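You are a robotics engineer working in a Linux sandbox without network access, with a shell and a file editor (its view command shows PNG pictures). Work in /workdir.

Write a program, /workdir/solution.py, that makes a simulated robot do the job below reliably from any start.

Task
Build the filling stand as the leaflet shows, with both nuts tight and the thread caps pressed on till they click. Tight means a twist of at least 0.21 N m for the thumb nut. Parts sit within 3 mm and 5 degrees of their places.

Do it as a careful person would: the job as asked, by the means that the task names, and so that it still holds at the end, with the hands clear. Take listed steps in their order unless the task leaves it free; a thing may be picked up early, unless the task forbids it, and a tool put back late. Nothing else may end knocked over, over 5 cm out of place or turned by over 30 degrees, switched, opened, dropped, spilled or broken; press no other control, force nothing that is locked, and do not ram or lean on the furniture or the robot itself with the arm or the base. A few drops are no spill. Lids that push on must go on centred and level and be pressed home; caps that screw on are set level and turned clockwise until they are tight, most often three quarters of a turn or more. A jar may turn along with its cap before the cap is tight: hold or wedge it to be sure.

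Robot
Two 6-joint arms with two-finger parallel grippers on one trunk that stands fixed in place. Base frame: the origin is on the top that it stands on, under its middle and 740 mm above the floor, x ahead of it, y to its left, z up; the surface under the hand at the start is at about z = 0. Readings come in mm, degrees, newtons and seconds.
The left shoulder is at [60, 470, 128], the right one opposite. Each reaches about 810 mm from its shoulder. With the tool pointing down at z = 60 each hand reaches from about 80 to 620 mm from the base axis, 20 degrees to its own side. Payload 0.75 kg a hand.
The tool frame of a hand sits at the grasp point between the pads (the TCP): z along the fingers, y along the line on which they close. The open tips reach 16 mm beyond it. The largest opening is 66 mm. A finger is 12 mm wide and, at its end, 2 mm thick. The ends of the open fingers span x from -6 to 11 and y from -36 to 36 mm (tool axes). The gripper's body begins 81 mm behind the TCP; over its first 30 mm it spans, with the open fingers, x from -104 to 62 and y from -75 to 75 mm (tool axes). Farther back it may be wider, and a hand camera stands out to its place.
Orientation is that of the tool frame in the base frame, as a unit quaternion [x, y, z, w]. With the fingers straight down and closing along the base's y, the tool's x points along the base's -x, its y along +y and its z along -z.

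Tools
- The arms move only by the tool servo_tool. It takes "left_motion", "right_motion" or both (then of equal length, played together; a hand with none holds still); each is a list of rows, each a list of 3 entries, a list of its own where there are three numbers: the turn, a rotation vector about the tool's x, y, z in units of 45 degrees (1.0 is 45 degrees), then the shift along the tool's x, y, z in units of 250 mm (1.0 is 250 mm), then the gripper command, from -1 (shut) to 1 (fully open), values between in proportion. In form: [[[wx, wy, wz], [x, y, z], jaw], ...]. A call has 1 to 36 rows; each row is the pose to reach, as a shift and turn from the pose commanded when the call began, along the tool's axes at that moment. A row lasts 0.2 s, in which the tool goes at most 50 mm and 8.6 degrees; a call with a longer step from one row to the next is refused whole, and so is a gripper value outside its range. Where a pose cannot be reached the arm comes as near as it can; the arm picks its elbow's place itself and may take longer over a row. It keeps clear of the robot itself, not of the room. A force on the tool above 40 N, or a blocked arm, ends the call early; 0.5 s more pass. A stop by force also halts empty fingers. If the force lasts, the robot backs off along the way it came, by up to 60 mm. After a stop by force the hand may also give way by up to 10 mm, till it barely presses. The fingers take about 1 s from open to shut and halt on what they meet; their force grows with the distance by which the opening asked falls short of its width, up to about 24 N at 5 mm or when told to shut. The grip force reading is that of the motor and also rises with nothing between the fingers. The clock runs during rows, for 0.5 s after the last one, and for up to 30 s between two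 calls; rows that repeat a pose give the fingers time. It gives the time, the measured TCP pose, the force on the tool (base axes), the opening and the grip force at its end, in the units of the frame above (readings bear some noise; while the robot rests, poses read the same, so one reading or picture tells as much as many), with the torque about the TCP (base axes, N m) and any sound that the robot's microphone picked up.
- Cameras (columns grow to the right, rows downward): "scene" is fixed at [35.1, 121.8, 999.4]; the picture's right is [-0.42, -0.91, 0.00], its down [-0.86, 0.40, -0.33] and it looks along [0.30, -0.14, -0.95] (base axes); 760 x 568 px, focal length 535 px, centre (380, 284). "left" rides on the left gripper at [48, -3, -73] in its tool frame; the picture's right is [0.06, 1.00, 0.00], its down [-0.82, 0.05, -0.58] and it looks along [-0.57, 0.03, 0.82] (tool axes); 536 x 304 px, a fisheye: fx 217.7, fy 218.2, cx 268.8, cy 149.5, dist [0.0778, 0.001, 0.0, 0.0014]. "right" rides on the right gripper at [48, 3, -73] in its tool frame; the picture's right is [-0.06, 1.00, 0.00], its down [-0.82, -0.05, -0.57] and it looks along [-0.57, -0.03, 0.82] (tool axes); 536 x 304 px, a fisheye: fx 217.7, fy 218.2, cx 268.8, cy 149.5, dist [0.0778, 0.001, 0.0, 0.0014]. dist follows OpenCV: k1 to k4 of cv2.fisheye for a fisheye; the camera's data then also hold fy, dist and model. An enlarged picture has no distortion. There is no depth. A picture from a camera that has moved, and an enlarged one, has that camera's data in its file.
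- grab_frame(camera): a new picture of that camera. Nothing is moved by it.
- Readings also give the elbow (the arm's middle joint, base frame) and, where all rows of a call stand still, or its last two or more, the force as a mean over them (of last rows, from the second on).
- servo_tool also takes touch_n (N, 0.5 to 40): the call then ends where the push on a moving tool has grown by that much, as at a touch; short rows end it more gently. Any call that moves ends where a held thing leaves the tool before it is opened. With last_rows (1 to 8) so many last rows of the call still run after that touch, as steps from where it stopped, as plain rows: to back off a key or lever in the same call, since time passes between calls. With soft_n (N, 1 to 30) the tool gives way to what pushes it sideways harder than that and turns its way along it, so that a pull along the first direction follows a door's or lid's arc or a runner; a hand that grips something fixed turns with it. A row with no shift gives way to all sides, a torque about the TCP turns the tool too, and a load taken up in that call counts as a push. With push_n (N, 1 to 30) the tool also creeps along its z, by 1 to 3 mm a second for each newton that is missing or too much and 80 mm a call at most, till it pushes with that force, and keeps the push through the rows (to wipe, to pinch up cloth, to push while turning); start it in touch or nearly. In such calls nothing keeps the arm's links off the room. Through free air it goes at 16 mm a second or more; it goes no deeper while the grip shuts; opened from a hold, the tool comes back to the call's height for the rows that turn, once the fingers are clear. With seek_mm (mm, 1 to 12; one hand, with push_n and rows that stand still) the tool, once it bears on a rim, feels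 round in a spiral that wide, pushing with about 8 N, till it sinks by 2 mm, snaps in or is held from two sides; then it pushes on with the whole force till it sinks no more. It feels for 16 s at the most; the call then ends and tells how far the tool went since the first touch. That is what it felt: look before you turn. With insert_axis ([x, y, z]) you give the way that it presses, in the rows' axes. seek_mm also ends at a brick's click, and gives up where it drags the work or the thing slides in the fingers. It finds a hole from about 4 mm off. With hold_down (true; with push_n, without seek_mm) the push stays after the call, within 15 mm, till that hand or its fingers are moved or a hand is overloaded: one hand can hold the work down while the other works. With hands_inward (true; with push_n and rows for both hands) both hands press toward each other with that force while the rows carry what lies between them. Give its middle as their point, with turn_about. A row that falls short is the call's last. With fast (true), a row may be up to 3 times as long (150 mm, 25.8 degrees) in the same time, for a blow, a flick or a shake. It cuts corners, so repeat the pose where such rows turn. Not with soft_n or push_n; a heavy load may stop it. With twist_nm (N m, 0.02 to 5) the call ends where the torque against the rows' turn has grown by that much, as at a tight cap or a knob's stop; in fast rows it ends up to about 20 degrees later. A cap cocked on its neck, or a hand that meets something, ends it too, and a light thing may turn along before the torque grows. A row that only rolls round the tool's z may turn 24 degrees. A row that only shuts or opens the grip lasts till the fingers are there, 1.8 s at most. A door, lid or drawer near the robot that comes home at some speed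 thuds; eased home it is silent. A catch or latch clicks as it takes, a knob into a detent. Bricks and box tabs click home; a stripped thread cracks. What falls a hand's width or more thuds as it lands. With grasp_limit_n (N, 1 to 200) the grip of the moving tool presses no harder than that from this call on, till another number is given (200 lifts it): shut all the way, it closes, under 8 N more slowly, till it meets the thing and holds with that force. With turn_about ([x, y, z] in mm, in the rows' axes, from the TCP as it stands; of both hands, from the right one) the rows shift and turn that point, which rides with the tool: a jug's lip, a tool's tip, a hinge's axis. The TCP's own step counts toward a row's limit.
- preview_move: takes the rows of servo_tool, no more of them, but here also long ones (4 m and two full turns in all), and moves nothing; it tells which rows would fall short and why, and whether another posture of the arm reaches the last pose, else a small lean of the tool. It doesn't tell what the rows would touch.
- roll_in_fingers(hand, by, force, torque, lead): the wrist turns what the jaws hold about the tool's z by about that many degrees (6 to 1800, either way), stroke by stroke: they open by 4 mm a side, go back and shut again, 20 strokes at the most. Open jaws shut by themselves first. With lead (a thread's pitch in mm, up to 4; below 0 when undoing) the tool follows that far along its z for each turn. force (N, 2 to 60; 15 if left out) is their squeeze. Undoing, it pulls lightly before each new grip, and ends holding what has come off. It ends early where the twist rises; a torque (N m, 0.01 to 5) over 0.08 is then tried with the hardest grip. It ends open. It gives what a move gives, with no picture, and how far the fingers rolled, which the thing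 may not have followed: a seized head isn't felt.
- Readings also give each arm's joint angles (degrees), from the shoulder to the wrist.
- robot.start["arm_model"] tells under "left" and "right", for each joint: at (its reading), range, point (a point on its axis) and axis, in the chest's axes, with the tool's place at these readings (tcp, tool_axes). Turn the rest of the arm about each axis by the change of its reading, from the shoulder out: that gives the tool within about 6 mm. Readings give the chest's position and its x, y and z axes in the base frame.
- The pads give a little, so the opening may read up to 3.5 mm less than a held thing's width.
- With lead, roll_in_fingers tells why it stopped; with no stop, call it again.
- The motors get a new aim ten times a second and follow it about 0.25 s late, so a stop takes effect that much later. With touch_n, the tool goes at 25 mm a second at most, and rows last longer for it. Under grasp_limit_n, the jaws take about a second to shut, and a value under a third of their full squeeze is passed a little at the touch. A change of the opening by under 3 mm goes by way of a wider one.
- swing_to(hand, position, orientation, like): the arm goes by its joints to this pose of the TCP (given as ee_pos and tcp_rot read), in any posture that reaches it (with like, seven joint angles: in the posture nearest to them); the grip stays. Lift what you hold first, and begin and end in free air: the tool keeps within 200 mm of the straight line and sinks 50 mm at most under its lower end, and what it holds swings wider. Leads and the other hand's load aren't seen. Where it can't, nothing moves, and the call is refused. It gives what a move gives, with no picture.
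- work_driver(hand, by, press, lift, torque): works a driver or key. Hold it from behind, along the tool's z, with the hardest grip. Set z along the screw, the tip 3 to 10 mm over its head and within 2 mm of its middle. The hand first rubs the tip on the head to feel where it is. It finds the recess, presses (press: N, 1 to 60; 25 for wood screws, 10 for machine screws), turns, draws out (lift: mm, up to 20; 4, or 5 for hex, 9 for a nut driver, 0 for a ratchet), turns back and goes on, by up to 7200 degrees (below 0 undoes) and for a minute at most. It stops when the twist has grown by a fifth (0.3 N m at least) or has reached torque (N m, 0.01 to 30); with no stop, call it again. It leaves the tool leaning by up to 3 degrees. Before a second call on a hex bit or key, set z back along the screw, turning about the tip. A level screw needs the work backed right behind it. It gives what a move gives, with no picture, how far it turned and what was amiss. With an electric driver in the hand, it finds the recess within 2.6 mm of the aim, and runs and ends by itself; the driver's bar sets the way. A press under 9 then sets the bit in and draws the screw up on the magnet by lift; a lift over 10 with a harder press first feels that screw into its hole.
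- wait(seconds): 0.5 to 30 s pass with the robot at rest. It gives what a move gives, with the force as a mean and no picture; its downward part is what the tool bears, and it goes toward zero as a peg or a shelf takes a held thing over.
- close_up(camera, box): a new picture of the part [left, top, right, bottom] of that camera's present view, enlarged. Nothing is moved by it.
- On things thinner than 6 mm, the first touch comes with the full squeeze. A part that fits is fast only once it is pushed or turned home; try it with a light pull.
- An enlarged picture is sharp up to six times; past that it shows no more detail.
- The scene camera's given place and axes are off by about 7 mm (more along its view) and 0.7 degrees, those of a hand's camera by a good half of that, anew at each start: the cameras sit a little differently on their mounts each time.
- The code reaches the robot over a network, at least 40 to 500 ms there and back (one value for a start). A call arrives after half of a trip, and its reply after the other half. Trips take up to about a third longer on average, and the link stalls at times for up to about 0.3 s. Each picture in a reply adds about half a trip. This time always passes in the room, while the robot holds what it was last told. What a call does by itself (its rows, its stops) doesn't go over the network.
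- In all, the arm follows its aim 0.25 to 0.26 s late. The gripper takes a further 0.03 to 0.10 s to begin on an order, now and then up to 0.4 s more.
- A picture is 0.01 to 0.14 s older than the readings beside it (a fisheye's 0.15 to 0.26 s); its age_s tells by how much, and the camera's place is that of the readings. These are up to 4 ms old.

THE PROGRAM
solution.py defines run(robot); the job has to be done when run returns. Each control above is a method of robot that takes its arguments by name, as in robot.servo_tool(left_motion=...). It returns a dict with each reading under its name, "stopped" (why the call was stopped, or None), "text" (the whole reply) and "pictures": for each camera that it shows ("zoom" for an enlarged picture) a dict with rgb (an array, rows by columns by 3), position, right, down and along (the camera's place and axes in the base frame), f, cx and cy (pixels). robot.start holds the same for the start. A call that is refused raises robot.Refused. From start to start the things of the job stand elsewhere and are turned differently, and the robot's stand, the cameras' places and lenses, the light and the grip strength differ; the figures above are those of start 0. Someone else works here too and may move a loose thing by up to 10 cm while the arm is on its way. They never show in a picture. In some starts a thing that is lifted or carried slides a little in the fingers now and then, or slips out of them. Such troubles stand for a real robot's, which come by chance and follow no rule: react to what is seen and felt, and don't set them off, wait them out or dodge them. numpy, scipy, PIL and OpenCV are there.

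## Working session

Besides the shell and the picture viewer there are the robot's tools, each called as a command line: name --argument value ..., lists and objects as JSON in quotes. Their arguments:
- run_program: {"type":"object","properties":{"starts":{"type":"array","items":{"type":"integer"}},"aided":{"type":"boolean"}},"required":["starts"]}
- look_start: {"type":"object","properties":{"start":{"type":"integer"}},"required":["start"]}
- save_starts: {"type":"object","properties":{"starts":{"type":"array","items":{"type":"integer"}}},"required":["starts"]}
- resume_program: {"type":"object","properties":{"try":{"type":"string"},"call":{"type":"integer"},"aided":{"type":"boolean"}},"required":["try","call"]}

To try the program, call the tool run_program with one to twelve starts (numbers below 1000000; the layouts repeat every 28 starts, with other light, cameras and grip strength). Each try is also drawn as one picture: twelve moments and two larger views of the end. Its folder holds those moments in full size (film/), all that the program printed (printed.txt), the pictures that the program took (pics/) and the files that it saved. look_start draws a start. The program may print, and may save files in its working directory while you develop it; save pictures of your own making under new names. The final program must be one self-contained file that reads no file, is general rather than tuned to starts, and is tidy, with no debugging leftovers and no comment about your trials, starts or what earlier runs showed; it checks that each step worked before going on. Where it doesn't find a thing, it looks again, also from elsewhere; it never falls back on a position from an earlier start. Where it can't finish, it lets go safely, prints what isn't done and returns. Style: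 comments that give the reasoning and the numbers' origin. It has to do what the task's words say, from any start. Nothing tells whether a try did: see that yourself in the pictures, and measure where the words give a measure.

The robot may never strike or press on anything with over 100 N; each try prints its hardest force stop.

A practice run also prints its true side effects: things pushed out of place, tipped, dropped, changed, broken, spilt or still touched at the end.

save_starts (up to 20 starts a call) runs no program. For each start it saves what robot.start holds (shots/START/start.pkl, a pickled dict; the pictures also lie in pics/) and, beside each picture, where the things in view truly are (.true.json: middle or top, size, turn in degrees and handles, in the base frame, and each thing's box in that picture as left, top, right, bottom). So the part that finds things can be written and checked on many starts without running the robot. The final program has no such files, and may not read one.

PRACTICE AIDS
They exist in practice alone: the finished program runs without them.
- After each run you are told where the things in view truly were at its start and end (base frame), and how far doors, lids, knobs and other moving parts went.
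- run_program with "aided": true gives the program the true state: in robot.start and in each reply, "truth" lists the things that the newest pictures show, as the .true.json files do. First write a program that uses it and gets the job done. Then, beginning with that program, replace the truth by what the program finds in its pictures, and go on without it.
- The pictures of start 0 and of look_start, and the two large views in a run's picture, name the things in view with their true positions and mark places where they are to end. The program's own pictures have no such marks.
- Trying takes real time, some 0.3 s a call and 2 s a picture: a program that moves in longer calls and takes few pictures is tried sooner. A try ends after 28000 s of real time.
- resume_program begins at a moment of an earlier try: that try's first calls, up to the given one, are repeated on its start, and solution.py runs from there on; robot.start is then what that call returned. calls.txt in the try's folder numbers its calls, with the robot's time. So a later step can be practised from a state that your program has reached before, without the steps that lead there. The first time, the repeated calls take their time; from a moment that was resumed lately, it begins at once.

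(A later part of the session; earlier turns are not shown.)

run_program --starts '[0,2,3]' --aided true

```text
start 0: the program ran to its end; ended at 25 s after 27 calls; force stops 0; side effects: none; picture: runs/003_start0/film.png
truly, at the start (base frame, mm): stand base middle [298.0, -110.0, 111.0], turned -87.0 degrees; drip tray middle [408.0, -90.0, 11.0], turned -89.0 degrees; uncapped bottle middle [293.0, -457.0, 77.0], turned 155.0 degrees; filling funnel middle [346.0, 107.0, 41.0], turned -92.0 degrees; funnel rail middle [509.0, -115.0, 18.0], turned -90.0 degrees; uncapped bottle middle [565.0, -418.0, 77.0], turned 100.0 degrees; filling funnel middle [569.0, 166.0, 39.0], turned 108.0 degrees; strainer middle [381.0, -407.0, 9.0], turned -13.0 degrees; strainer middle [220.0, -371.0, 9.0], turned 31.0 degrees; uncapped bottle middle [341.0, -316.0, 77.0], turned -21.0 degrees; filling funnel middle [258.0, 109.0, 41.0], turned -92.0 degrees; funnel lid middle [360.0, 232.0, 13.0], turned -72.0 degrees; funnel lid middle [477.0, 231.0, 13.0], turned 98.0 degrees; spacer middle [148.0, 143.0, 25.0], turned 77.0 degrees; strainer middle [138.0, -105.0, 9.0], turned 10.0 degrees; spacer middle [470.0, -297.0, 25.0], turned 140.0 degrees
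truly, at the end (base frame, mm): stand base middle [298.0, -110.0, 111.0], turned -87.0 degrees; drip tray middle [408.0, -90.0, 11.0], turned -89.0 degrees; uncapped bottle middle [293.0, -457.0, 77.0], turned 155.0 degrees; filling funnel middle [346.0, 107.0, 41.0], turned -92.0 degrees; funnel rail middle [509.0, -115.0, 18.0], turned -90.0 degrees; uncapped bottle middle [565.0, -418.0, 77.0], turned 100.0 degrees; filling funnel middle [569.0, 166.0, 39.0], turned 108.0 degrees; strainer middle [381.0, -407.0, 9.0], turned -13.0 degrees; strainer middle [220.0, -371.0, 9.0], turned 31.0 degrees; uncapped bottle middle [341.0, -316.0, 77.0], turned -21.0 degrees; filling funnel middle [258.0, 109.0, 41.0], turned -92.0 degrees; funnel lid middle [360.0, 232.0, 13.0], turned -72.0 degrees; funnel lid middle [477.0, 231.0, 13.0], turned 98.0 degrees; spacer middle [148.0, 143.0, 25.0], turned 77.0 degrees; strainer middle [138.0, -105.0, 9.0], turned 10.0 degrees; spacer middle [470.0, -297.0, 25.0], turned 140.0 degrees
.   -0.11  0.  ] F [0.7, 0.9, 1.6] [-0.25, 0.14, -0.04]
servo real 0.96 sim 20.7 pics [] stopped None
  asked [0, 0, -2] got [ 0.6  0.9 -0.6] rot [ 0.23 -0.11 -0.  ] F [5.2, 6.5, 10.0] [-0.35, 0.21, -0.03]
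prev real 0.28 sim None pics [] stopped None
right hand would fall short: row 1, 2 (row 1: joint 5 at its end (1 is at the shoulder); short by 90.0 mm and 0.0 degrees; no clear posture reaches the last pose from here)
swing real 1.43 sim 22.4 pics [] stopped None
time: 22.4
left_ee_pos: [343.4, 86.6, 226.7]
left_tcp_rot: [0.001, 1.0, 0.006, -0.004]
left_contact_force: [-0.6, 2.5, 0.1]
left_wrist_torque: [-0.08, -0.05, 0.01]
left_gripper_width: 66.0
left_finger_force: 0.1
left_joint angles: [53.5, 25.9, 0.0, 53.7, 0.0, 101.3, 53.4]
left_elbow: [169.7, 325.1, 375.0]
right_ee_pos: [254.8, -449.1, 327.6]
right_tcp_rot: [0.0, 1.0, 0.001, -0.004]
right_contact_force: [8.4, 1.8, 8.5]
right_wrist_torque: [-0.08, -0.4, -0.06]
right_gripper_width: 65.9
right_finger_force: 0.0
right_joint angles: [5.9, -27.0, 0.0, 96.6, 0.1, 111.0, 5.9]
right_elbow: [-21.8, -479.9, 420.1]
chest position: [0.1, -0.1, 128.0]
chest axes: [[1.0, 0.0, 0.0], [0.0, 1.0, 0.0], [0.0, 0.0, 1.0]]
swing real 1.11 sim 24.1 pics [] stopped None
time: 24.1
left_ee_pos: [305.8, 448.9, 325.1]
left_tcp_rot: [0.0, 1.0, 0.001, -0.008]
left_contact_force: [10.4, -2.2, 6.7]
left_wrist_torque: [-0.03, -0.45, 0.05]
left_gripper_width: 66.0
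left_finger_force: 0.0
left_joint angles: [5.0, -17.9, 0.0, 89.8, 0.0, 109.1, 4.9]
left_elbow: [25.2, 472.9, 431.6]
right_ee_pos: [253.8, -449.2, 327.2]
right_tcp_rot: [-0.001, 1.0, -0.001, -0.006]
right_contact_force: [6.2, 0.2, 5.0]
right_wrist_torque: [0.18, -0.33, 0.06]
right_gripper_width: 65.9
right_finger_force: 0.1
right_joint angles: [6.1, -27.1, 0.0, 96.7, 0.0, 111.2, 6.0]
right_elbow: [-21.8, -479.9, 420.1]
chest position: [0.1, -0.1, 128.0]
chest axes: [[1.0, 0.0001, 0.0], [-0.0001, 1.0, 0.0], [0.0, 0.0, 1.0]]
grab real 2.24 sim None pics ['scene'] stopped None
taken
grab real 2.10 sim None pics ['right'] stopped None
taken
zoom real 2.59 sim None pics ['zoom'] stopped None
3.80 times; it has an f, cx and cy of its own {'position': array([ 207. , -446. ,  400.7]), 'right': array([ 0.0588,  0.9982, -0.0026]), 'down': array([ 0.8244, -0.0471,  0.5641]), 'along': array([ 0.5629, -0.0353, -0.8258]), 'f': 828.2, 'cx': 284.2, 'cy': 472.2, 'age_s': 0.237} (536, 536, 3)
zoom real 1.60 sim None pics ['zoom'] stopped None
5.68 times; it has an f, cx and cy of its own

start 2: the program ran to its end; ended at 26 s after 27 calls; force stops 0; side effects: none; picture: runs/003_start2/film.png
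truly, at the start (base frame, mm): stand base middle [325.0, -102.0, 111.0], turned -88.0 degrees; drip tray middle [428.0, -115.0, 11.0], turned -90.0 degrees; uncapped bottle middle [62.0, -130.0, 77.0], turned -69.0 degrees; filling funnel middle [485.0, 151.0, 39.0], turned -103.0 degrees; funnel rail middle [499.0, -107.0, 18.0], turned -91.0 degrees; uncapped bottle middle [123.0, -266.0, 77.0], turned 26.0 degrees; filling funnel middle [216.0, -73.0, 39.0], turned 95.0 degrees; strainer middle [322.0, -423.0, 9.0], turned 54.0 degrees; strainer middle [260.0, -331.0, 9.0], turned -141.0 degrees; uncapped bottle middle [418.0, -364.0, 77.0], turned -74.0 degrees; filling funnel middle [208.0, 15.0, 39.0], turned 85.0 degrees; funnel lid middle [374.0, 204.0, 13.0], turned 91.0 degrees; funnel lid middle [102.0, 102.0, 13.0], turned -129.0 degrees; spacer middle [198.0, -273.0, 25.0], turned 60.0 degrees; strainer middle [408.0, -463.0, 9.0], turned -52.0 degrees; spacer middle [202.0, -205.0, 25.0], turned -60.0 degrees
truly, at the end (base frame, mm): stand base middle [325.0, -102.0, 111.0], turned -88.0 degrees; drip tray middle [428.0, -115.0, 11.0], turned -90.0 degrees; uncapped bottle middle [62.0, -130.0, 77.0], turned -69.0 degrees; filling funnel middle [485.0, 151.0, 39.0], turned -103.0 degrees; funnel rail middle [499.0, -107.0, 18.0], turned -91.0 degrees; uncapped bottle middle [123.0, -266.0, 77.0], turned 26.0 degrees; filling funnel middle [216.0, -73.0, 39.0], turned 95.0 degrees; strainer middle [322.0, -423.0, 9.0], turned 54.0 degrees; strainer middle [260.0, -331.0, 9.0], turned -141.0 degrees; uncapped bottle middle [418.0, -364.0, 77.0], turned -74.0 degrees; filling funnel middle [208.0, 15.0, 39.0], turned 85.0 degrees; funnel lid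 middle [374.0, 204.0, 13.0], turned 91.0 degrees; funnel lid middle [102.0, 102.0, 13.0], turned -129.0 degrees; spacer middle [198.0, -273.0, 25.0], turned 60.0 degrees; strainer middle [408.0, -463.0, 9.0], turned -52.0 degrees; spacer middle [202.0, -205.0, 25.0], turned -60.0 degrees
ot [0.1 0.  0.2] rot [0. 0. 0.] F [2.3, 1.5, 1.6] [-0.21, 0.34, 0.0]
servo real 1.10 sim 21.5 pics [] stopped None
  asked [0, 0, -2] got [ 0.6  0.2 -1.3] rot [ 0.   -0.23  0.  ] F [6.9, 5.4, 4.8] [-0.22, 0.33, -0.04]
prev real 1.12 sim None pics [] stopped None
right hand would fall short: row 1, 2 (row 1: the arm is stretched; short by 12.0 mm and 0.0 degrees; no clear posture reaches the last pose from here)
swing real 1.99 sim 23.0 pics [] stopped None
time: 23.0
left_ee_pos: [353.1, 36.6, 229.6]
left_tcp_rot: [0.0, 1.0, 0.003, -0.002]
left_contact_force: [-2.9, 5.4, -1.1]
left_wrist_torque: [-0.23, -0.11, -0.04]
left_gripper_width: 65.9
left_finger_force: 0.1
left_joint angles: [55.9, 46.2, 0.0, 16.7, 0.0, 117.5, 55.9]
left_elbow: [202.9, 256.4, 295.5]
right_ee_pos: [255.5, -448.4, 325.9]
right_tcp_rot: [0.001, 1.0, -0.001, -0.008]
right_contact_force: [9.1, 2.8, 6.9]
right_wrist_torque: [0.08, -0.35, -0.02]
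right_gripper_width: 66.1
right_finger_force: 0.2
right_joint angles: [6.3, -26.7, 0.0, 96.7, 0.0, 111.1, 6.4]
right_elbow: [-21.4, -479.1, 424.1]
chest position: [-0.0, 0.0, 128.1]
chest axes: [[1.0, -0.0001, 0.0], [0.0001, 1.0, 0.0], [0.0, 0.0, 1.0]]
swing real 1.53 sim 25.2 pics [] stopped None
time: 25.2
left_ee_pos: [303.6, 448.1, 325.7]
left_tcp_rot: [0.001, 1.0, 0.002, -0.011]
left_contact_force: [10.0, -2.2, 9.6]
left_wrist_torque: [-0.04, 0.47, 0.0]
left_gripper_width: 65.9
left_finger_force: 0.0
left_joint angles: [5.2, -18.0, 0.0, 89.8, 0.0, 109.4, 5.1]
left_elbow: [23.1, 472.1, 429.6]
right_ee_pos: [254.3, -448.9, 326.0]
right_tcp_rot: [0.002, 1.0, -0.001, -0.009]
right_contact_force: [9.4, 2.9, 5.3]
right_wrist_torque: [0.08, -0.3, -0.05]
right_gripper_width: 66.1
right_finger_force: 0.0
right_joint angles: [6.2, -26.9, 0.0, 96.8, 0.0, 111.2, 6.3]
right_elbow: [-19.5, -476.9, 423.5]
chest position: [-0.0, 0.0, 128.1]
chest axes: [[1.0, 0.0001, 0.0], [-0.0001, 1.0, 0.0], [0.0, 0.0, 1.0]]
grab real 2.15 sim None pics ['scene'] stopped None
taken
grab real 3.05 sim None pics ['right'] stopped None
taken
zoom real 2.37 sim None pics ['zoom'] stopped None
3.80 times; it has an f, cx and cy of its own {'position': array([ 207.2, -445.2,  400.1]), 'right': array([ 0.0631,  0.998 , -0.0034]), 'down': array([ 0.8267, -0.0503,  0.5603]), 'along': array([ 0.559 , -0.0382, -0.8283]), 'f': 828.2, 'cx': 284.2, 'cy': 472.2, 'age_s': 0.239} (536, 536, 3)
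zoom real 1.55 sim None pics ['zoom'] stopped None
5.68 times; it has an f, cx and cy of its own

start 3: the program ran to its end; ended at 24 s after 27 calls; force stops 0; side effects: none; picture: runs/003_start3/film.png
truly, at the start (base frame, mm): stand base middle [318.0, -115.0, 111.0], turned -90.0 degrees; drip tray middle [420.0, -138.0, 11.0], turned -91.0 degrees; uncapped bottle middle [357.0, -396.0, 77.0], turned -133.0 degrees; filling funnel middle [114.0, -146.0, 39.0], turned 178.0 degrees; funnel rail middle [502.0, -123.0, 18.0], turned -91.0 degrees; uncapped bottle middle [111.0, -293.0, 77.0], turned -121.0 degrees; filling funnel middle [444.0, 98.0, 41.0], turned -94.0 degrees; strainer middle [462.0, -341.0, 9.0], turned -81.0 degrees; strainer middle [579.0, -451.0, 9.0], turned -154.0 degrees; uncapped bottle middle [336.0, -311.0, 77.0], turned -21.0 degrees; filling funnel middle [138.0, -66.0, 39.0], turned 87.0 degrees; funnel lid middle [324.0, 231.0, 13.0], turned -71.0 degrees; funnel lid middle [605.0, 125.0, 13.0], turned 147.0 degrees; spacer middle [98.0, 46.0, 25.0], turned -141.0 degrees; strainer middle [396.0, -474.0, 9.0], turned -167.0 degrees; spacer middle [185.0, -233.0, 25.0], turned 123.0 degrees
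truly, at the end (base frame, mm): stand base middle [318.0, -115.0, 111.0], turned -90.0 degrees; drip tray middle [420.0, -138.0, 11.0], turned -91.0 degrees; uncapped bottle middle [357.0, -396.0, 77.0], turned -133.0 degrees; filling funnel middle [114.0, -146.0, 39.0], turned 178.0 degrees; funnel rail middle [502.0, -123.0, 18.0], turned -91.0 degrees; uncapped bottle middle [111.0, -293.0, 77.0], turned -121.0 degrees; filling funnel middle [444.0, 98.0, 41.0], turned -94.0 degrees; strainer middle [462.0, -341.0, 9.0], turned -81.0 degrees; strainer middle [579.0, -451.0, 9.0], turned -154.0 degrees; uncapped bottle middle [336.0, -311.0, 77.0], turned -21.0 degrees; filling funnel middle [138.0, -66.0, 39.0], turned 87.0 degrees; funnel lid middle [324.0, 231.0, 13.0], turned -71.0 degrees; funnel lid middle [605.0, 125.0, 13.0], turned 147.0 degrees; spacer middle [98.0, 46.0, 25.0], turned -141.0 degrees; strainer middle [396.0, -474.0, 9.0], turned -167.0 degrees; spacer middle [185.0, -233.0, 25.0], turned 123.0 degrees
  0.3] rot [ 0.   -0.11  0.  ] F [-2.9, -0.6, -3.0] [-0.02, 0.09, -0.01]
servo real 0.94 sim 20.1 pics [] stopped None
  asked [0, 0, -2] got [ 0.7  0.4 -0.2] rot [ 0.12 -0.23  0.  ] F [8.1, 5.9, 7.2] [-0.2, 0.31, 0.0]
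prev real 0.32 sim None pics [] stopped None
right hand would fall short: row 1, 2 (row 1: the arm is stretched; short by 26.0 mm and 0.0 degrees; no clear posture reaches the last pose from here)
swing real 0.99 sim 21.5 pics [] stopped None
time: 21.5
left_ee_pos: [352.0, 44.4, 226.0]
left_tcp_rot: [0.0, 1.0, 0.004, -0.004]
left_contact_force: [-2.7, 3.0, -2.0]
left_wrist_torque: [-0.02, -0.07, -0.01]
left_gripper_width: 65.9
left_finger_force: 0.0
left_joint angles: [55.5, 39.9, 0.0, 29.4, 0.2, 111.4, 55.5]
left_elbow: [193.4, 271.7, 320.0]
right_ee_pos: [255.7, -448.6, 327.0]
right_tcp_rot: [-0.001, 1.0, -0.002, -0.007]
right_contact_force: [10.8, 2.4, 9.1]
right_wrist_torque: [0.03, -0.35, -0.06]
right_gripper_width: 66.0
right_finger_force: 0.1
right_joint angles: [6.4, -26.7, 0.0, 96.4, -0.2, 111.1, 6.2]
right_elbow: [-20.1, -478.0, 422.0]
chest position: [0.0, 0.0, 128.2]
chest axes: [[1.0, -0.0001, 0.0], [0.0001, 1.0, 0.0], [0.0, 0.0, 1.0]]
swing real 1.56 sim 23.4 pics [] stopped None
time: 23.4
left_ee_pos: [303.7, 448.2, 325.1]
left_tcp_rot: [0.0, 1.0, 0.001, -0.009]
left_contact_force: [10.1, -1.5, 9.8]
left_wrist_torque: [-0.05, 0.41, 0.03]
left_gripper_width: 65.9
left_finger_force: 0.1
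left_joint angles: [5.1, -18.1, 0.0, 90.0, 0.0, 109.3, 5.1]
left_elbow: [24.3, 473.5, 431.6]
right_ee_pos: [255.0, -448.9, 326.6]
right_tcp_rot: [0.0, 1.0, -0.002, -0.008]
right_contact_force: [9.6, 2.1, 7.0]
right_wrist_torque: [0.0, -0.32, -0.05]
right_gripper_width: 66.0
right_finger_force: 0.1
right_joint angles: [6.3, -26.8, 0.0, 96.6, -0.2, 111.2, 6.2]
right_elbow: [-20.1, -478.0, 422.0]
chest position: [0.0, 0.0, 128.2]
chest axes: [[1.0, 0.0001, 0.0], [-0.0001, 1.0, 0.0], [0.0, 0.0, 1.0]]
grab real 2.44 sim None pics ['scene'] stopped None
taken
grab real 2.66 sim None pics ['right'] stopped None
taken
zoom real 2.61 sim None pics ['zoom'] stopped None
3.80 times; it has an f, cx and cy of its own {'position': array([ 208. , -445.6,  400.7]), 'right': array([ 0.0598,  0.9982, -0.0055]), 'down': array([ 0.8253, -0.0464,  0.5628]), 'along': array([ 0.5615, -0.0382, -0.8266]), 'f': 828.2, 'cx': 284.2, 'cy': 472.2, 'age_s': 0.229} (536, 536, 3)
zoom real 1.35 sim None pics ['zoom'] stopped None
5.68 times; it has an f, cx and cy of its own
```

```bash
cd /workdir; ls runs; cat runs/*3_start0/printed.txt | cut -c1-260; ls -la --time-style=full-iso runs/*/printed.txt
```

```text
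002_start0
003_start0
003_start2
003_start3
servo real 0.86 sim 1.2 pics [] stopped None
  asked [0, 0, 30] got [-1.6 -1.9 30.9] rot [ 0.23 -0.23  0.  ] F [-9.3, -11.4, -14.1] [0.32, -0.17, 0.02]
time: 1.2
left_ee_pos: [343.7, 86.8, 226.3]
left_tcp_rot: [0.0, 1.0, 0.005, -0.004]
left_contact_force: [-4.3, 7.5, -5.2]
left_wrist_torque: [-0.42, -0.22, -0.07]
left_gripper_width: 66.0
left_finger_force: 0.1
left_joint angles: [53.5, 25.8, 0.0, 53.8, 0.0, 101.1, 53.4]
left_elbow: [169.7, 325.1, 375.0]
right_ee_pos: [280.0, -216.9, 339.3]
right_tcp_rot: [-0.001, 1.0, -0.002, -0.001]
right_contact_force: [-9.3, -11.4, -14.1]
right_wrist_torque: [0.32, -0.17, 0.02]
right_gripper_width: 65.9
right_finger_force: 0.0
right_joint angles: [49.0, -0.4, 0.0, 68.7, 0.0, 111.9, 48.9]
right_elbow: [100.0, -427.5, 428.4]
right joints allow a turn about the tool's z of: [120.0, -220.0]
chest position: [0.1, -0.1, 128.0]
chest axes: [[1.0, 0.0, 0.0], [0.0, 1.0, 0.0], [0.0, 0.0, 1.0]]
<class 'dict'> <class 'NoneType'>
wait real 0.90 sim 2.8 pics [] stopped None
[ 280.  -216.7  339.6]
servo real 0.78 sim 3.8 pics [] stopped None
  asked [0, 0, -30] got [  3.6   4.2 -34.4] rot [-0.92  0.8  -0.  ] F [11.1, 12.2, 10.6] [-0.34, 0.17, 0.03]
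servo real 0.64 sim 4.7 pics [] stopped None
  asked [30, 0, 0] got [24.9 -4.1  4.5] rot [ 0.92 -0.69 -0.12] F [-10.2, -10.1, -13.0] [0.27, -0.32, -0.04]
servo real 0.67 sim 5.7 pics [] stopped None
  asked [-30, 0, 0] got [-24.1   2.8  -3.7] rot [-0.8   0.69  0.  ] F [10.1, 11.1, 10.1] [-0.37, 0.18, 0.02]
servo real 1.44 sim 6.7 pics [] stopped None
  asked [0, -30, 0] got [ -1.5 -27.8  -1.1] rot [ 0.11 -0.   -0.  ] F [10.4, 11.4, 11.0] [-0.32, 0.19, -0.06]
servo real 0.66 sim 7.7 pics [] stopped None
  asked [0, 30, 0] got [-0.8 22.8  4.8] rot [ 0.69 -0.69  0.11] F [-8.6, -10.5, -12.9] [0.24, -0.3, -0.02]
servo real 0.60 sim 8.7 pics [] stopped None
  asked [2, 0, 0] got [0.6 1.1 0.2] rot [0. 0. 0.] F [-9.2, -10.9, -12.4] [0.2, -0.31, 0.03]
servo real 0.77 sim 9.7 pics [] stopped None
  asked [2, 0, 0] got [ 0.5  0.8 -0.7] rot [-0.    0.11 -0.11] F [-9.5, -9.6, -12.2] [0.16, -0.25, -0.06]
servo real 0.95 sim 10.7 pics [] stopped None
  asked [-2, 0, 0] got [0.1 0.1 0.2] rot [0. 0. 0.] F [-3.6, -5.3, -5.6] [0.13, -0.19, 0.01]
servo real 0.67 sim 11.7 pics [] stopped None
  asked [-2, 0, 0] got [-0.5  0.4  0. ] rot [0. 0. 0.] F [3.1, 3.0, 4.6] [0.07, -0.16, 0.01]
servo real 1.25 sim 12.7 pics [] stopped None
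  asked [-2, 0, 0] got [-1.6  1.4  0. ] rot [0.   0.   0.11] F [4.7, 4.9, 6.8] [-0.03, -0.06, 0.0]
servo real 0.74 sim 13.7 pics [] stopped None
  asked [0, 2, 0] got [-1.6  1.3 -0.4] rot [0. 0. 0.] F [-0.7, -2.7, -1.4] [0.04, -0.11, 0.03]
servo real 0.83 sim 14.7 pics [] stopped None
  asked [0, 2, 0] got [-0.2  0.3  0.1] rot [0. 0. 0.] F [-5.8, -7.9, -9.1] [0.11, -0.15, 0.01]
servo real 0.89 sim 15.7 pics [] stopped None
  asked [0, -2, 0] got [0.  0.1 0.1] rot [0. 0. 0.] F [-0.4, -1.1, -1.9] [0.06, -0.15, -0.04]
servo real 0.73 sim 16.7 pics [] stopped None
  asked [0, -2, 0] got [ 0.  -0.1  0. ] rot [0. 0. 0.] F [5.4, 6.6, 7.5] [0.01, -0.04, -0.05]
servo real 0.68 sim 17.7 pics [] stopped None
  asked [0, 0, 2] got [-0.2 -0.6  0.2] rot [-0.23 -0.    0.  ] F [-0.4, 0.2, -3.0] [0.26, -0.28, -0.02]
servo real 1.38 sim 18.7 pics [] stopped None
  asked [0, 0, 2] got [-0.2 -1.4  1. ] rot [-0.12  0.23 -0.12] F [-6.6, -6.7, -11.5] [0.27, -0.3, -0.07]
servo real 0.62 sim 19.6 pics [] stopped None
  asked [0, 0, -2] got [0.  0.  0.2] rot [-0.   -0.11  0.  ] F [0.7, 0.9, 1.6] [-0.25, 0.14, -0.04]
servo real 0.96 sim 20.7 pics [] stopped None
  asked [0, 0, -2] got [ 0.6  0.9 -0.6] rot [ 0.23 -0.11 -0.  ] F [5.2, 6.5, 10.0] [-0.35, 0.21, -0.03]
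prev real 0.28 sim None pics [] stopped None
right hand would fall short: row 1, 2 (row 1: joint 5 at its end (1 is at the shoulder); short by 90.0 mm and 0.0 degrees; no clear posture reaches the last pose from here)
swing real 1.43 sim 22.4 pics [] stopped None
time: 22.4
left_ee_pos: [343.4, 86.6, 226.7]
left_tcp_rot: [0.001, 1.0, 0.006, -0.004]
left_contact_force: [-0.6, 2.5, 0.1]
left_wrist_torque: [-0.08, -0.05, 0.01]
left_gripper_width: 66.0
left_finger_force: 0.1
left_joint angles: [53.5, 25.9, 0.0, 53.7, 0.0, 101.3, 53.4]
left_elbow: [169.7, 325.1, 375.0]
right_ee_pos: [254.8, -449.1, 327.6]
right_tcp_rot: [0.0, 1.0, 0.001, -0.004]
right_contact_force: [8.4, 1.8, 8.5]
right_wrist_torque: [-0.08, -0.4, -0.06]
right_gripper_width: 65.9
right_finger_force: 0.0
right_joint angles: [5.9, -27.0, 0.0, 96.6, 0.1, 111.0, 5.9]
right_elbow: [-21.8, -479.9, 420.1]
chest position: [0.1, -0.1, 128.0]
chest axes: [[1.0, 0.0, 0.0], [0.0, 1.0, 0.0], [0.0, 0.0, 1.0]]
swing real 1.11 sim 24.1 pics [] stopped None
time: 24.1
left_ee_pos: [305.8, 448.9, 325.1]
left_tcp_rot: [0.0, 1.0, 0.001, -0.008]
left_contact_force: [10.4, -2.2, 6.7]
left_wrist_torque: [-0.03, -0.45, 0.05]
left_gripper_width: 66.0
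left_finger_force: 0.0
left_joint angles: [5.0, -17.9, 0.0, 89.8, 0.0, 109.1, 4.9]
left_elbow: [25.2, 472.9, 431.6]
right_ee_pos: [253.8, -449.2, 327.2]
right_tcp_rot: [-0.001, 1.0, -0.001, -0.006]
right_contact_force: [6.2, 0.2, 5.0]
right_wrist_torque: [0.18, -0.33, 0.06]
right_gripper_width: 65.9
right_finger_force: 0.1
right_joint angles: [6.1, -27.1, 0.0, 96.7, 0.0, 111.2, 6.0]
right_elbow: [-21.8, -479.9, 420.1]
chest position: [0.1, -0.1, 128.0]
chest axes: [[1.0, 0.0001, 0.0], [-0.0001, 1.0, 0.0], [0.0, 0.0, 1.0]]
grab real 2.24 sim None pics ['scene'] stopped None
taken
grab real 2.10 sim None pics ['right'] stopped None
taken
zoom real 2.59 sim None pics ['zoom'] stopped None
3.80 times; it has an f, cx and cy of its own {'position': array([ 207. , -446. ,  400.7]), 'right': array([ 0.0588,  0.9982, -0.0026]), 'down': array([ 0.8244, -0.0471,  0.5641]), 'along': array([ 0.5629, -0.0353, -0.8258]), 'f': 828.2, 'cx': 284.2, 'cy': 472
zoom real 1.60 sim None pics ['zoom'] stopped None
5.68 times; it has an f, cx and cy of its own
-rw-r--r-- 1 agent agent 7507 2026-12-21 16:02:56.341237683 +0000 runs/002_start0/printed.txt
-rw-r--r-- 1 agent agent 5969 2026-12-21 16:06:20.301244712 +0000 runs/003_start0/printed.txt
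-rw-r--r-- 1 agent agent 5951 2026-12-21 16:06:28.221244985 +0000 runs/003_start2/printed.txt
-rw-r--r-- 1 agent agent 5945 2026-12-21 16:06:24.569244859 +0000 runs/003_start3/printed.txt
```

```bash
cd /workdir; mkdir -p src exp
cat > exp/core0.py <<'EOF'
import numpy as np, time, pickle, os
import cv2
from scipy.spatial.transform import Rotation as Rot
def rot(v): return Rot.from_rotvec(v).as_matrix()
def rotvec(R): return Rot.from_matrix(R).as_rotvec()
def frame(R,p):
    T=np.eye(4); T[:3,:3]=R; T[:3,3]=p; return T
def inv(T): return frame(T[:3,:3].T,-T[:3,:3].T@T[:3,3])
D=np.radians
def Rz(a): return rot([0,0,a])
def Ry(a): return rot([0,a,0])
def Rx(a): return rot([a,0,0])
def down(yaw,tilt=0,roll=0):
    """yaw: heading of tool -x; tilt: fingers lean toward that heading"""
    return Rz(D(yaw))@Ry(-D(tilt))@Rx(D(roll))@np.diag([-1.,1,-1])
class Kin:
    def __init__(s,model,chest):
        idx=[0,1,3,4,5,6]
        s.q0=D(np.array(model['at'])[idx]); s.lim=D(np.array(model['range'])[idx])
        s.pt=np.array(model['point'])[idx]+chest; s.ax=np.array(model['axis'])[idx]; s.ax/=np.linalg.norm(s.ax,axis=1)[:,None]
        R=Rot.from_matrix(np.array(model['tool_axes']).T).as_matrix()
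        s.T0=frame(R,np.array(model['tcp'])+chest)
    def fk(s,q,full=False):
        T=np.eye(4); P=[];A=[]
        for j in range(6):
            P.append(T[:3,:3]@s.pt[j]+T[:3,3]); A.append(T[:3,:3]@s.ax[j])
            R=cv2.Rodrigues(s.ax[j]*(q[j]-s.q0[j]))[0]
            T=T@frame(R,s.pt[j]-R@s.pt[j])
        T=T@s.T0
        if full:
            P=np.array(P);A=np.array(A)
            return T,np.vstack([np.cross(A,T[:3,3]-P).T,A.T]),P
        return T
    def ik(s,T,q):
        q=np.array(q,float)
        for i in range(60):
            C,J,_=s.fk(q,True)
            e=np.r_[T[:3,3]-C[:3,3],200*rotvec(T[:3,:3]@C[:3,:3].T)]
            if np.abs(e).max()<1e-3: break
            J=J.copy(); J[3:]*=200
            dq=np.linalg.solve(J.T@J+25*np.eye(6),J.T@e)
            q+=dq*min(1,0.3/np.abs(dq).max())
        return q,np.abs(e).max()
class Arm:
    def __init__(s,robot,h,log):
        s.robot=robot;s.h=h;s.log=log
        s.k=Kin(robot.start['arm_model'][h],np.array(robot.start['chest position']))
        s.read(robot.start); s.cmd=s.T.copy(); s.jaw=1
    def read(s,r):
        h=s.h; s.r=r
        s.T=frame(Rot.from_quat(r[h+'_tcp_rot']).as_matrix(),r[h+'_ee_pos'])
        s.q=D(np.array(r[h+'_joint angles'])[[0,1,3,4,5,6]])
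        s.F=np.array(r[h+'_contact_force']); s.M=np.array(r[h+'_wrist_torque']); s.w=r[h+'_gripper_width']
    def rec(s,tag,**k):
        s.log.append(dict(tag=tag,h=s.h,T=s.T,q=s.q,F=s.F,M=s.M,cmd=s.cmd.copy(),w=s.w,t=s.r['time'],stopped=s.r['stopped'],**k))
    def swing(s,T):
        r=s.robot.swing_to(hand=s.h,position=list(T[:3,3]),orientation=list(Rot.from_matrix(T[:3,:3]).as_quat()))
        s.read(r); s.cmd=T.copy(); s.rec('swing')
    def rows(s,Ts,jaw=None,**k):
        if jaw is not None: s.jaw=jaw
        for i in range(0,len(Ts),36):
            rows=[]
            for T in Ts[i:i+36]:
                d=inv(s.cmd)@T
                rows.append([list(rotvec(d[:3,:3])/D(45)),list(d[:3,3]/250),float(s.jaw)])
            r=s.robot.servo_tool(**{s.h+'_motion':rows},**k)
            s.read(r); s.cmd=T.copy(); s.rec('rows')
            if r['stopped']: break
        return r
    def line(s,T,step=40,hold=0,**k):
        v=rotvec(s.cmd[:3,:3].T@T[:3,:3]); d=T[:3,3]-s.cmd[:3,3]
        n=int(max(1,np.ceil(np.linalg.norm(d)/step),np.ceil(np.linalg.norm(v)/D(8))))
        Ts=[frame(s.cmd[:3,:3]@rot(v*(i+1)/n),s.cmd[:3,3]+d*(i+1)/n) for i in range(n)]
        return s.rows(Ts+[T]*hold,**k)
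    def wait(s,t=0.5):
        s.read(s.robot.wait(seconds=t)); s.rec('wait')
    def pic(s,box=None,cam=None,tag=''):
        cam=cam or s.h
        r=s.robot.grab_frame(camera=cam) if box is None else s.robot.close_up(camera=cam,box=list(box))
        p=list(r['pictures'].values())[0]
        s.n=getattr(s.robot,'_n',0)+1; s.robot._n=s.n
        s.rec('pic',cam=cam,box=box,n=s.n,meta={k:v for k,v in p.items() if k!='rgb'},truth=r.get('truth'),name=tag)
        return p
EOF
cat > exp/e1.py <<'EOF'
def run(robot):
    log=[]
    R=Arm(robot,'right',log); L=Arm(robot,'left',log)
    try:
        R.swing(frame(down(-10),[250,-520,330])); L.swing(frame(down(10),[250,520,330]))
        R.pic(cam='scene')
        sc=robot.start['pictures']['scene']
        def box(c,half):
            d=np.array(c)-sc['position']; z=d@sc['along']
            u=sc['cx']+sc['f']*(d@sc['right'])/z; v=sc['cy']+sc['f']*(d@sc['down'])/z; s=half*sc['f']/z
            return [max(0,int(u-s*1.33)),max(0,int(v-s)),min(760,int(u+s*1.33)),min(568,int(v+s))]
        for c,hf in [([400,-115,50],200),([450,200,0],170),([150,150,0],170),([150,-200,0],170),([420,-420,50],170)]:
            R.pic(box(c,hf),cam='scene')
        rng=np.random.default_rng(0)
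        for arm,sy,P in [(R,-470,[(300,-200,280,0,0),(300,-200,280,40,0),(300,-200,280,90,0),(300,-200,280,-45,0),(300,-200,280,0,20),(300,-200,280,0,-15),
                     (320,-100,280,0,10),(320,-100,280,55,25),(310,-20,280,60,35),(400,-250,280,30,10),(220,-130,280,0,0),(220,-130,280,90,0),(200,-300,280,0,0),(200,-300,280,60,20),
                     (330,-380,280,30,0),(450,-400,260,40,0),(450,-400,260,90,0),(250,-450,300,60,0),(300,-200,280,0,0)]),
                   (L,470,[(300,100,260,0,0),(300,100,260,-50,0),(300,100,260,-90,0),(300,100,260,-50,25),(300,0,280,-60,35),(200,200,260,-40,0),(200,200,160,-40,0),(420,230,170,-30,0),(420,230,260,-90,0),(300,100,260,0,0)])]:
            for x,y,z,yaw,tilt in P:
                T=frame(down(yaw,tilt),[x,y,z])
                q,e=arm.k.ik(T,arm.q)
                if e>0.1 or (q<arm.k.lim[:,0]+0.03).any() or (q>arm.k.lim[:,1]-0.03).any(): print('skip',x,y,z,yaw,tilt); continue
                arm.line(T,hold=2); arm.pic()
            arm.line(frame(down(0),[250,sy*1.1,330]))
    finally:
        pickle.dump(log,open('log.pkl','wb'))
    print(os.cpu_count(), os.getcwd(), os.uname().nodename)
EOF
cat exp/core0.py exp/e1.py > solution.py; hostname
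```

```text
bash: hostname: command not found
```

run_program --starts '[0,1,3,9]' --aided true

```text
start 0: the simulator could not run this start; take another

start 1: the simulator could not run this start; take another

start 3: the simulator could not run this start; take another

start 9: the simulator could not run this start; take another
```

```bash
cd /workdir; ls runs runs/004_start0 ; ls runs/004_start0/pics | wc -l; df -h . | tail -1
```

```text
runs:
002_start0
003_start0
003_start2
003_start3
004_start0
004_start1
004_start3
004_start9

runs/004_start0:
pics
printed.txt
solution.py
8
/dev/vda        252G  1.5G   80G   2% /
```

```bash
cd /workdir; for s in 0 1; do ls -la --time-style=full-iso runs/004_start$s/.link; done; ls -la runs/003_start0; grep -n "_n\b" solution.py
```

```text
total 52
drwxr-xr-x 2 agent agent 4096 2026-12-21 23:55:38.887315413 +0000 .
drwxr-xr-x 4 agent agent 4096 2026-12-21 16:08:52.041249942 +0000 ..
-rw-r--r-- 1 agent agent 5278 1970-01-01 00:00:00.000000000 +0000 answer0
-rw-r--r-- 1 agent agent 3769 1970-01-01 00:00:00.000000000 +0000 answer1
-rw-r--r-- 1 agent agent 3785 1970-01-01 00:00:00.000000000 +0000 answer2
-rw-r--r-- 1 agent agent 2302 1970-01-01 00:00:00.000000000 +0000 answer3
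-rw-r--r-- 1 agent agent  166 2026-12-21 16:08:54.321250020 +0000 call1
-rw-r--r-- 1 agent agent  165 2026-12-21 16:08:56.238098121 +0000 call2
-rw-r--r-- 1 agent agent   66 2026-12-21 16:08:58.037769992 +0000 call3
-rw-r--r-- 1 agent agent   93 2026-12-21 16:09:00.187985840 +0000 call5
-rw-r--r-- 1 agent agent    4 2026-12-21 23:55:38.887315413 +0000 end
-rw-r--r-- 1 agent agent    5 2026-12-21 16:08:51.815896164 +0000 pid
-rw-r--r-- 1 agent agent    0 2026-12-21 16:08:54.041250010 +0000 up
total 52
drwxr-xr-x 2 agent agent 4096 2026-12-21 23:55:39.207315424 +0000 .
drwxr-xr-x 4 agent agent 4096 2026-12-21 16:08:52.345249952 +0000 ..
-rw-r--r-- 1 agent agent 5261 1970-01-01 00:00:00.000000000 +0000 answer0
-rw-r--r-- 1 agent agent 3767 1970-01-01 00:00:00.000000000 +0000 answer1
-rw-r--r-- 1 agent agent 3803 1970-01-01 00:00:00.000000000 +0000 answer2
-rw-r--r-- 1 agent agent 2310 1970-01-01 00:00:00.000000000 +0000 answer3
-rw-r--r-- 1 agent agent  166 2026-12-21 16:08:54.337827792 +0000 call1
-rw-r--r-- 1 agent agent  165 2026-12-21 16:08:55.673250067 +0000 call2
-rw-r--r-- 1 agent agent   66 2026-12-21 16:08:56.624922641 +0000 call3
-rw-r--r-- 1 agent agent   93 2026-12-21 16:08:58.807402100 +0000 call5
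-rw-r--r-- 1 agent agent    4 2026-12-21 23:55:39.207315424 +0000 end
-rw-r--r-- 1 agent agent    5 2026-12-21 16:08:52.136608734 +0000 pid
-rw-r--r-- 1 agent agent    0 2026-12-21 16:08:54.089250012 +0000 up
total 1284
drwxr-xr-x  4 agent agent    4096 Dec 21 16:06 .
drwxr-xr-x 10 agent agent    4096 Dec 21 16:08 ..
-rw-r--r--  1 agent agent     537 Jan  1  1970 calls.txt
drwxr-xr-x  2 agent agent    4096 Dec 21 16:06 film
-rw-r--r--  1 agent agent 1279106 Jan  1  1970 film.png
drwxr-xr-x  2 agent agent    4096 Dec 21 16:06 pics
-rw-r--r--  1 agent agent    5969 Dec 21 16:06 printed.txt
-rw-r--r--  1 agent agent    2099 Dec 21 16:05 solution.py
81:        s.n=getattr(s.robot,'_n',0)+1; s.robot._n=s.n
```

```bash
cd /workdir
rm -rf runs/004_*
python3 - <<'EOF'
s=open('exp/core0.py').read()
s=s.replace("s.n=getattr(s.robot,'_n',0)+1; s.robot._n=s.n","s.n=COUNT[0]")
s=s.replace("class Kin:","COUNT=[0]\nclass Kin:")
open('exp/core0.py','w').write(s)
EOF
cat > exp/dog.py <<'EOF'


# ---- development watchdog: bounds the real time of a try and counts calls ----
import signal as _signal, time as _time
class _Late(BaseException):
    pass
class _Guard:
    def __init__(self, robot, limit):
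        self.__dict__.update(inner=robot, end=_time.time() + limit, start=robot.start, Refused=robot.Refused)
    def __getattr__(self, name):
        f = getattr(self.inner, name)
        def call(**k):
            if _time.time() > self.end:
                raise _Late('real-time limit of the development build')
            _signal.alarm(400)
            COUNT[0] += 1
            try:
                return f(**k)
            except self.Refused:
                raise
        return call
_run = run
def run(robot):
    def late(*a):
        raise _Late('no progress for 400 s')
    _signal.signal(_signal.SIGALRM, late)
    _signal.alarm(400)
    try:
        _run(_Guard(robot, DOG_LIMIT))
    except _Late as e:
        print('WATCHDOG', e)
    finally:
        _signal.alarm(0)
EOF
(cat exp/core0.py exp/e1.py; echo "DOG_LIMIT=420"; cat exp/dog.py) > solution.py; grep -n "robot\._\|setattr" solution.py; python3 -c "import ast;ast.parse(open('solution.py').read())"
```

```text
(no output)
```

run_program --starts '[0,1,3,9]' --aided true

```text
start 0: the program ran to its end; ended at 85 s after 68 calls; force stops 0; side effects: none; picture: runs/005_start0/film.png
truly, at the start (base frame, mm): stand base middle [298.0, -110.0, 111.0], turned -87.0 degrees; drip tray middle [408.0, -90.0, 11.0], turned -89.0 degrees; uncapped bottle middle [293.0, -457.0, 77.0], turned 155.0 degrees; filling funnel middle [346.0, 107.0, 41.0], turned -92.0 degrees; funnel rail middle [509.0, -115.0, 18.0], turned -90.0 degrees; uncapped bottle middle [565.0, -418.0, 77.0], turned 100.0 degrees; filling funnel middle [569.0, 166.0, 39.0], turned 108.0 degrees; strainer middle [381.0, -407.0, 9.0], turned -13.0 degrees; strainer middle [220.0, -371.0, 9.0], turned 31.0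 degrees; uncapped bottle middle [341.0, -316.0, 77.0], turned -21.0 degrees; filling funnel middle [258.0, 109.0, 41.0], turned -92.0 degrees; funnel lid middle [360.0, 232.0, 13.0], turned -72.0 degrees; funnel lid middle [477.0, 231.0, 13.0], turned 98.0 degrees; spacer middle [148.0, 143.0, 25.0], turned 77.0 degrees; strainer middle [138.0, -105.0, 9.0], turned 10.0 degrees; spacer middle [470.0, -297.0, 25.0], turned 140.0 degrees
truly, at the end (base frame, mm): stand base middle [298.0, -110.0, 111.0], turned -87.0 degrees; drip tray middle [408.0, -90.0, 11.0], turned -89.0 degrees; uncapped bottle middle [293.0, -457.0, 77.0], turned 155.0 degrees; filling funnel middle [346.0, 107.0, 41.0], turned -92.0 degrees; funnel rail middle [509.0, -115.0, 18.0], turned -90.0 degrees; uncapped bottle middle [565.0, -418.0, 77.0], turned 100.0 degrees; filling funnel middle [569.0, 166.0, 39.0], turned 108.0 degrees; strainer middle [381.0, -407.0, 9.0], turned -13.0 degrees; strainer middle [220.0, -371.0, 9.0], turned 31.0 degrees; uncapped bottle middle [341.0, -316.0, 77.0], turned -21.0 degrees; filling funnel middle [258.0, 109.0, 41.0], turned -92.0 degrees; funnel lid middle [360.0, 232.0, 13.0], turned -72.0 degrees; funnel lid middle [477.0, 231.0, 13.0], turned 98.0 degrees; spacer middle [148.0, 143.0, 25.0], turned 77.0 degrees; strainer middle [138.0, -105.0, 9.0], turned 10.0 degrees; spacer middle [470.0, -297.0, 25.0], turned 140.0 degrees
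2 /workdir/runs/005_start0 vm

start 1: the program ran to its end; ended at 84 s after 68 calls; force stops 0; side effects: none; picture: runs/005_start1/film.png
truly, at the start (base frame, mm): stand base middle [327.0, -172.0, 111.0], turned -93.0 degrees; drip tray middle [433.0, -169.0, 11.0], turned -90.0 degrees; uncapped bottle middle [154.0, -125.0, 77.0], turned -167.0 degrees; filling funnel middle [177.0, 64.0, 39.0], turned 90.0 degrees; funnel rail middle [506.0, -144.0, 18.0], turned -89.0 degrees; uncapped bottle middle [338.0, -463.0, 77.0], turned 125.0 degrees; filling funnel middle [551.0, 120.0, 39.0], turned -151.0 degrees; strainer middle [455.0, -428.0, 9.0], turned 157.0 degrees; strainer middle [596.0, -515.0, 9.0], turned -41.0 degrees; uncapped bottle middle [434.0, -341.0, 77.0], turned -85.0 degrees; filling funnel middle [404.0, 125.0, 39.0], turned -174.0 degrees; funnel lid middle [196.0, -35.0, 13.0], turned -10.0 degrees; funnel lid middle [55.0, 114.0, 13.0], turned -25.0 degrees; spacer middle [220.0, -148.0, 25.0], turned -153.0 degrees; strainer middle [114.0, -314.0, 9.0], turned -131.0 degrees; spacer middle [252.0, -388.0, 25.0], turned 109.0 degrees
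truly, at the end (base frame, mm): stand base middle [327.0, -172.0, 111.0], turned -93.0 degrees; drip tray middle [433.0, -169.0, 11.0], turned -90.0 degrees; uncapped bottle middle [154.0, -125.0, 77.0], turned -167.0 degrees; filling funnel middle [177.0, 64.0, 39.0], turned 90.0 degrees; funnel rail middle [506.0, -144.0, 18.0], turned -89.0 degrees; uncapped bottle middle [338.0, -463.0, 77.0], turned 125.0 degrees; filling funnel middle [551.0, 120.0, 39.0], turned -151.0 degrees; strainer middle [455.0, -428.0, 9.0], turned 157.0 degrees; strainer middle [596.0, -515.0, 9.0], turned -41.0 degrees; uncapped bottle middle [434.0, -341.0, 77.0], turned -85.0 degrees; filling funnel middle [404.0, 125.0, 39.0], turned -174.0 degrees; funnel lid middle [196.0, -35.0, 13.0], turned -10.0 degrees; funnel lid middle [55.0, 114.0, 13.0], turned -25.0 degrees; spacer middle [220.0, -148.0, 25.0], turned -153.0 degrees; strainer middle [114.0, -314.0, 9.0], turned -131.0 degrees; spacer middle [252.0, -388.0, 25.0], turned 109.0 degrees
2 /workdir/runs/005_start1 vm

start 3: the program ran to its end; ended at 82 s after 68 calls; force stops 0; side effects: none; picture: runs/005_start3/film.png
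truly, at the start (base frame, mm): stand base middle [318.0, -115.0, 111.0], turned -90.0 degrees; drip tray middle [420.0, -138.0, 11.0], turned -91.0 degrees; uncapped bottle middle [357.0, -396.0, 77.0], turned -133.0 degrees; filling funnel middle [114.0, -146.0, 39.0], turned 178.0 degrees; funnel rail middle [502.0, -123.0, 18.0], turned -91.0 degrees; uncapped bottle middle [111.0, -293.0, 77.0], turned -121.0 degrees; filling funnel middle [444.0, 98.0, 41.0], turned -94.0 degrees; strainer middle [462.0, -341.0, 9.0], turned -81.0 degrees; strainer middle [579.0, -451.0, 9.0], turned -154.0 degrees; uncapped bottle middle [336.0, -311.0, 77.0], turned -21.0 degrees; filling funnel middle [138.0, -66.0, 39.0], turned 87.0 degrees; funnel lid middle [324.0, 231.0, 13.0], turned -71.0 degrees; funnel lid middle [605.0, 125.0, 13.0], turned 147.0 degrees; spacer middle [98.0, 46.0, 25.0], turned -141.0 degrees; strainer middle [396.0, -474.0, 9.0], turned -167.0 degrees; spacer middle [185.0, -233.0, 25.0], turned 123.0 degrees
truly, at the end (base frame, mm): stand base middle [318.0, -115.0, 111.0], turned -90.0 degrees; drip tray middle [420.0, -138.0, 11.0], turned -91.0 degrees; uncapped bottle middle [357.0, -396.0, 77.0], turned -133.0 degrees; filling funnel middle [114.0, -146.0, 39.0], turned 178.0 degrees; funnel rail middle [502.0, -123.0, 18.0], turned -91.0 degrees; uncapped bottle middle [111.0, -293.0, 77.0], turned -121.0 degrees; filling funnel middle [444.0, 98.0, 41.0], turned -94.0 degrees; strainer middle [462.0, -341.0, 9.0], turned -81.0 degrees; strainer middle [579.0, -451.0, 9.0], turned -154.0 degrees; uncapped bottle middle [336.0, -311.0, 77.0], turned -21.0 degrees; filling funnel middle [138.0, -66.0, 39.0], turned 87.0 degrees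; funnel lid middle [324.0, 231.0, 13.0], turned -71.0 degrees; funnel lid middle [605.0, 125.0, 13.0], turned 147.0 degrees; spacer middle [98.0, 46.0, 25.0], turned -141.0 degrees; strainer middle [396.0, -474.0, 9.0], turned -167.0 degrees; spacer middle [185.0, -233.0, 25.0], turned 123.0 degrees
2 /workdir/runs/005_start3 vm

start 9: the program ran to its end; ended at 89 s after 68 calls; force stops 0; side effects: none; picture: runs/005_start9/film.png
truly, at the start (base frame, mm): stand base middle [321.0, -128.0, 111.0], turned -88.0 degrees; drip tray middle [418.0, -168.0, 11.0], turned -88.0 degrees; uncapped bottle middle [156.0, -4.0, 77.0], turned 169.0 degrees; filling funnel middle [335.0, 100.0, 41.0], turned -87.0 degrees; funnel rail middle [504.0, -146.0, 18.0], turned -93.0 degrees; uncapped bottle middle [489.0, -430.0, 77.0], turned 26.0 degrees; filling funnel middle [423.0, 105.0, 41.0], turned -87.0 degrees; strainer middle [261.0, -436.0, 9.0], turned 103.0 degrees; strainer middle [493.0, -344.0, 9.0], turned -89.0 degrees; uncapped bottle middle [389.0, -347.0, 77.0], turned 49.0 degrees; filling funnel middle [215.0, 222.0, 39.0], turned -147.0 degrees; funnel lid middle [624.0, 196.0, 13.0], turned -49.0 degrees; funnel lid middle [430.0, 215.0, 13.0], turned 101.0 degrees; spacer middle [136.0, 64.0, 25.0], turned -140.0 degrees; strainer middle [139.0, -210.0, 9.0], turned -138.0 degrees; spacer middle [259.0, -337.0, 25.0], turned -97.0 degrees
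truly, at the end (base frame, mm): stand base middle [321.0, -128.0, 111.0], turned -88.0 degrees; drip tray middle [418.0, -168.0, 11.0], turned -88.0 degrees; uncapped bottle middle [156.0, -4.0, 77.0], turned 169.0 degrees; filling funnel middle [335.0, 100.0, 41.0], turned -87.0 degrees; funnel rail middle [504.0, -146.0, 18.0], turned -93.0 degrees; uncapped bottle middle [489.0, -430.0, 77.0], turned 26.0 degrees; filling funnel middle [423.0, 105.0, 41.0], turned -87.0 degrees; strainer middle [261.0, -436.0, 9.0], turned 103.0 degrees; strainer middle [493.0, -344.0, 9.0], turned -89.0 degrees; uncapped bottle middle [389.0, -347.0, 77.0], turned 49.0 degrees; filling funnel middle [215.0, 222.0, 39.0], turned -147.0 degrees; funnel lid middle [624.0, 196.0, 13.0], turned -49.0 degrees; funnel lid middle [430.0, 215.0, 13.0], turned 101.0 degrees; spacer middle [136.0, 64.0, 25.0], turned -140.0 degrees; strainer middle [139.0, -210.0, 9.0], turned -138.0 degrees; spacer middle [259.0, -337.0, 25.0], turned -97.0 degrees
2 /workdir/runs/005_start9 vm
```

```bash
cd /workdir; ls runs runs/005_start0 ; ls runs/005_start0/pics | head -30 | tr '\n' ' '; df -h . | tail -1
```

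```text
runs:
002_start0
003_start0
003_start2
003_start3
005_start0
005_start1
005_start3
005_start9

runs/005_start0:
calls.txt
film
film.png
log.pkl
pics
printed.txt
solution.py
000_left.json 000_left.png 000_right.json 000_right.png 000_scene.json 000_scene.png 003_scene.json 003_scene.png 004_zoom.json 004_zoom.png 005_zoom.json 005_zoom.png 006_zoom.json 006_zoom.png 007_zoom.json 007_zoom.png 008_zoom.json 008_zoom.png 010_right.json 010_right.png 013_right.json 013_right.png 015_right.json 015_right.png 018_right.json 018_right.png 020_right.json 020_right.png 022_right.json 022_right.png /dev/vda        252G  1.5G   80G   2% /
```

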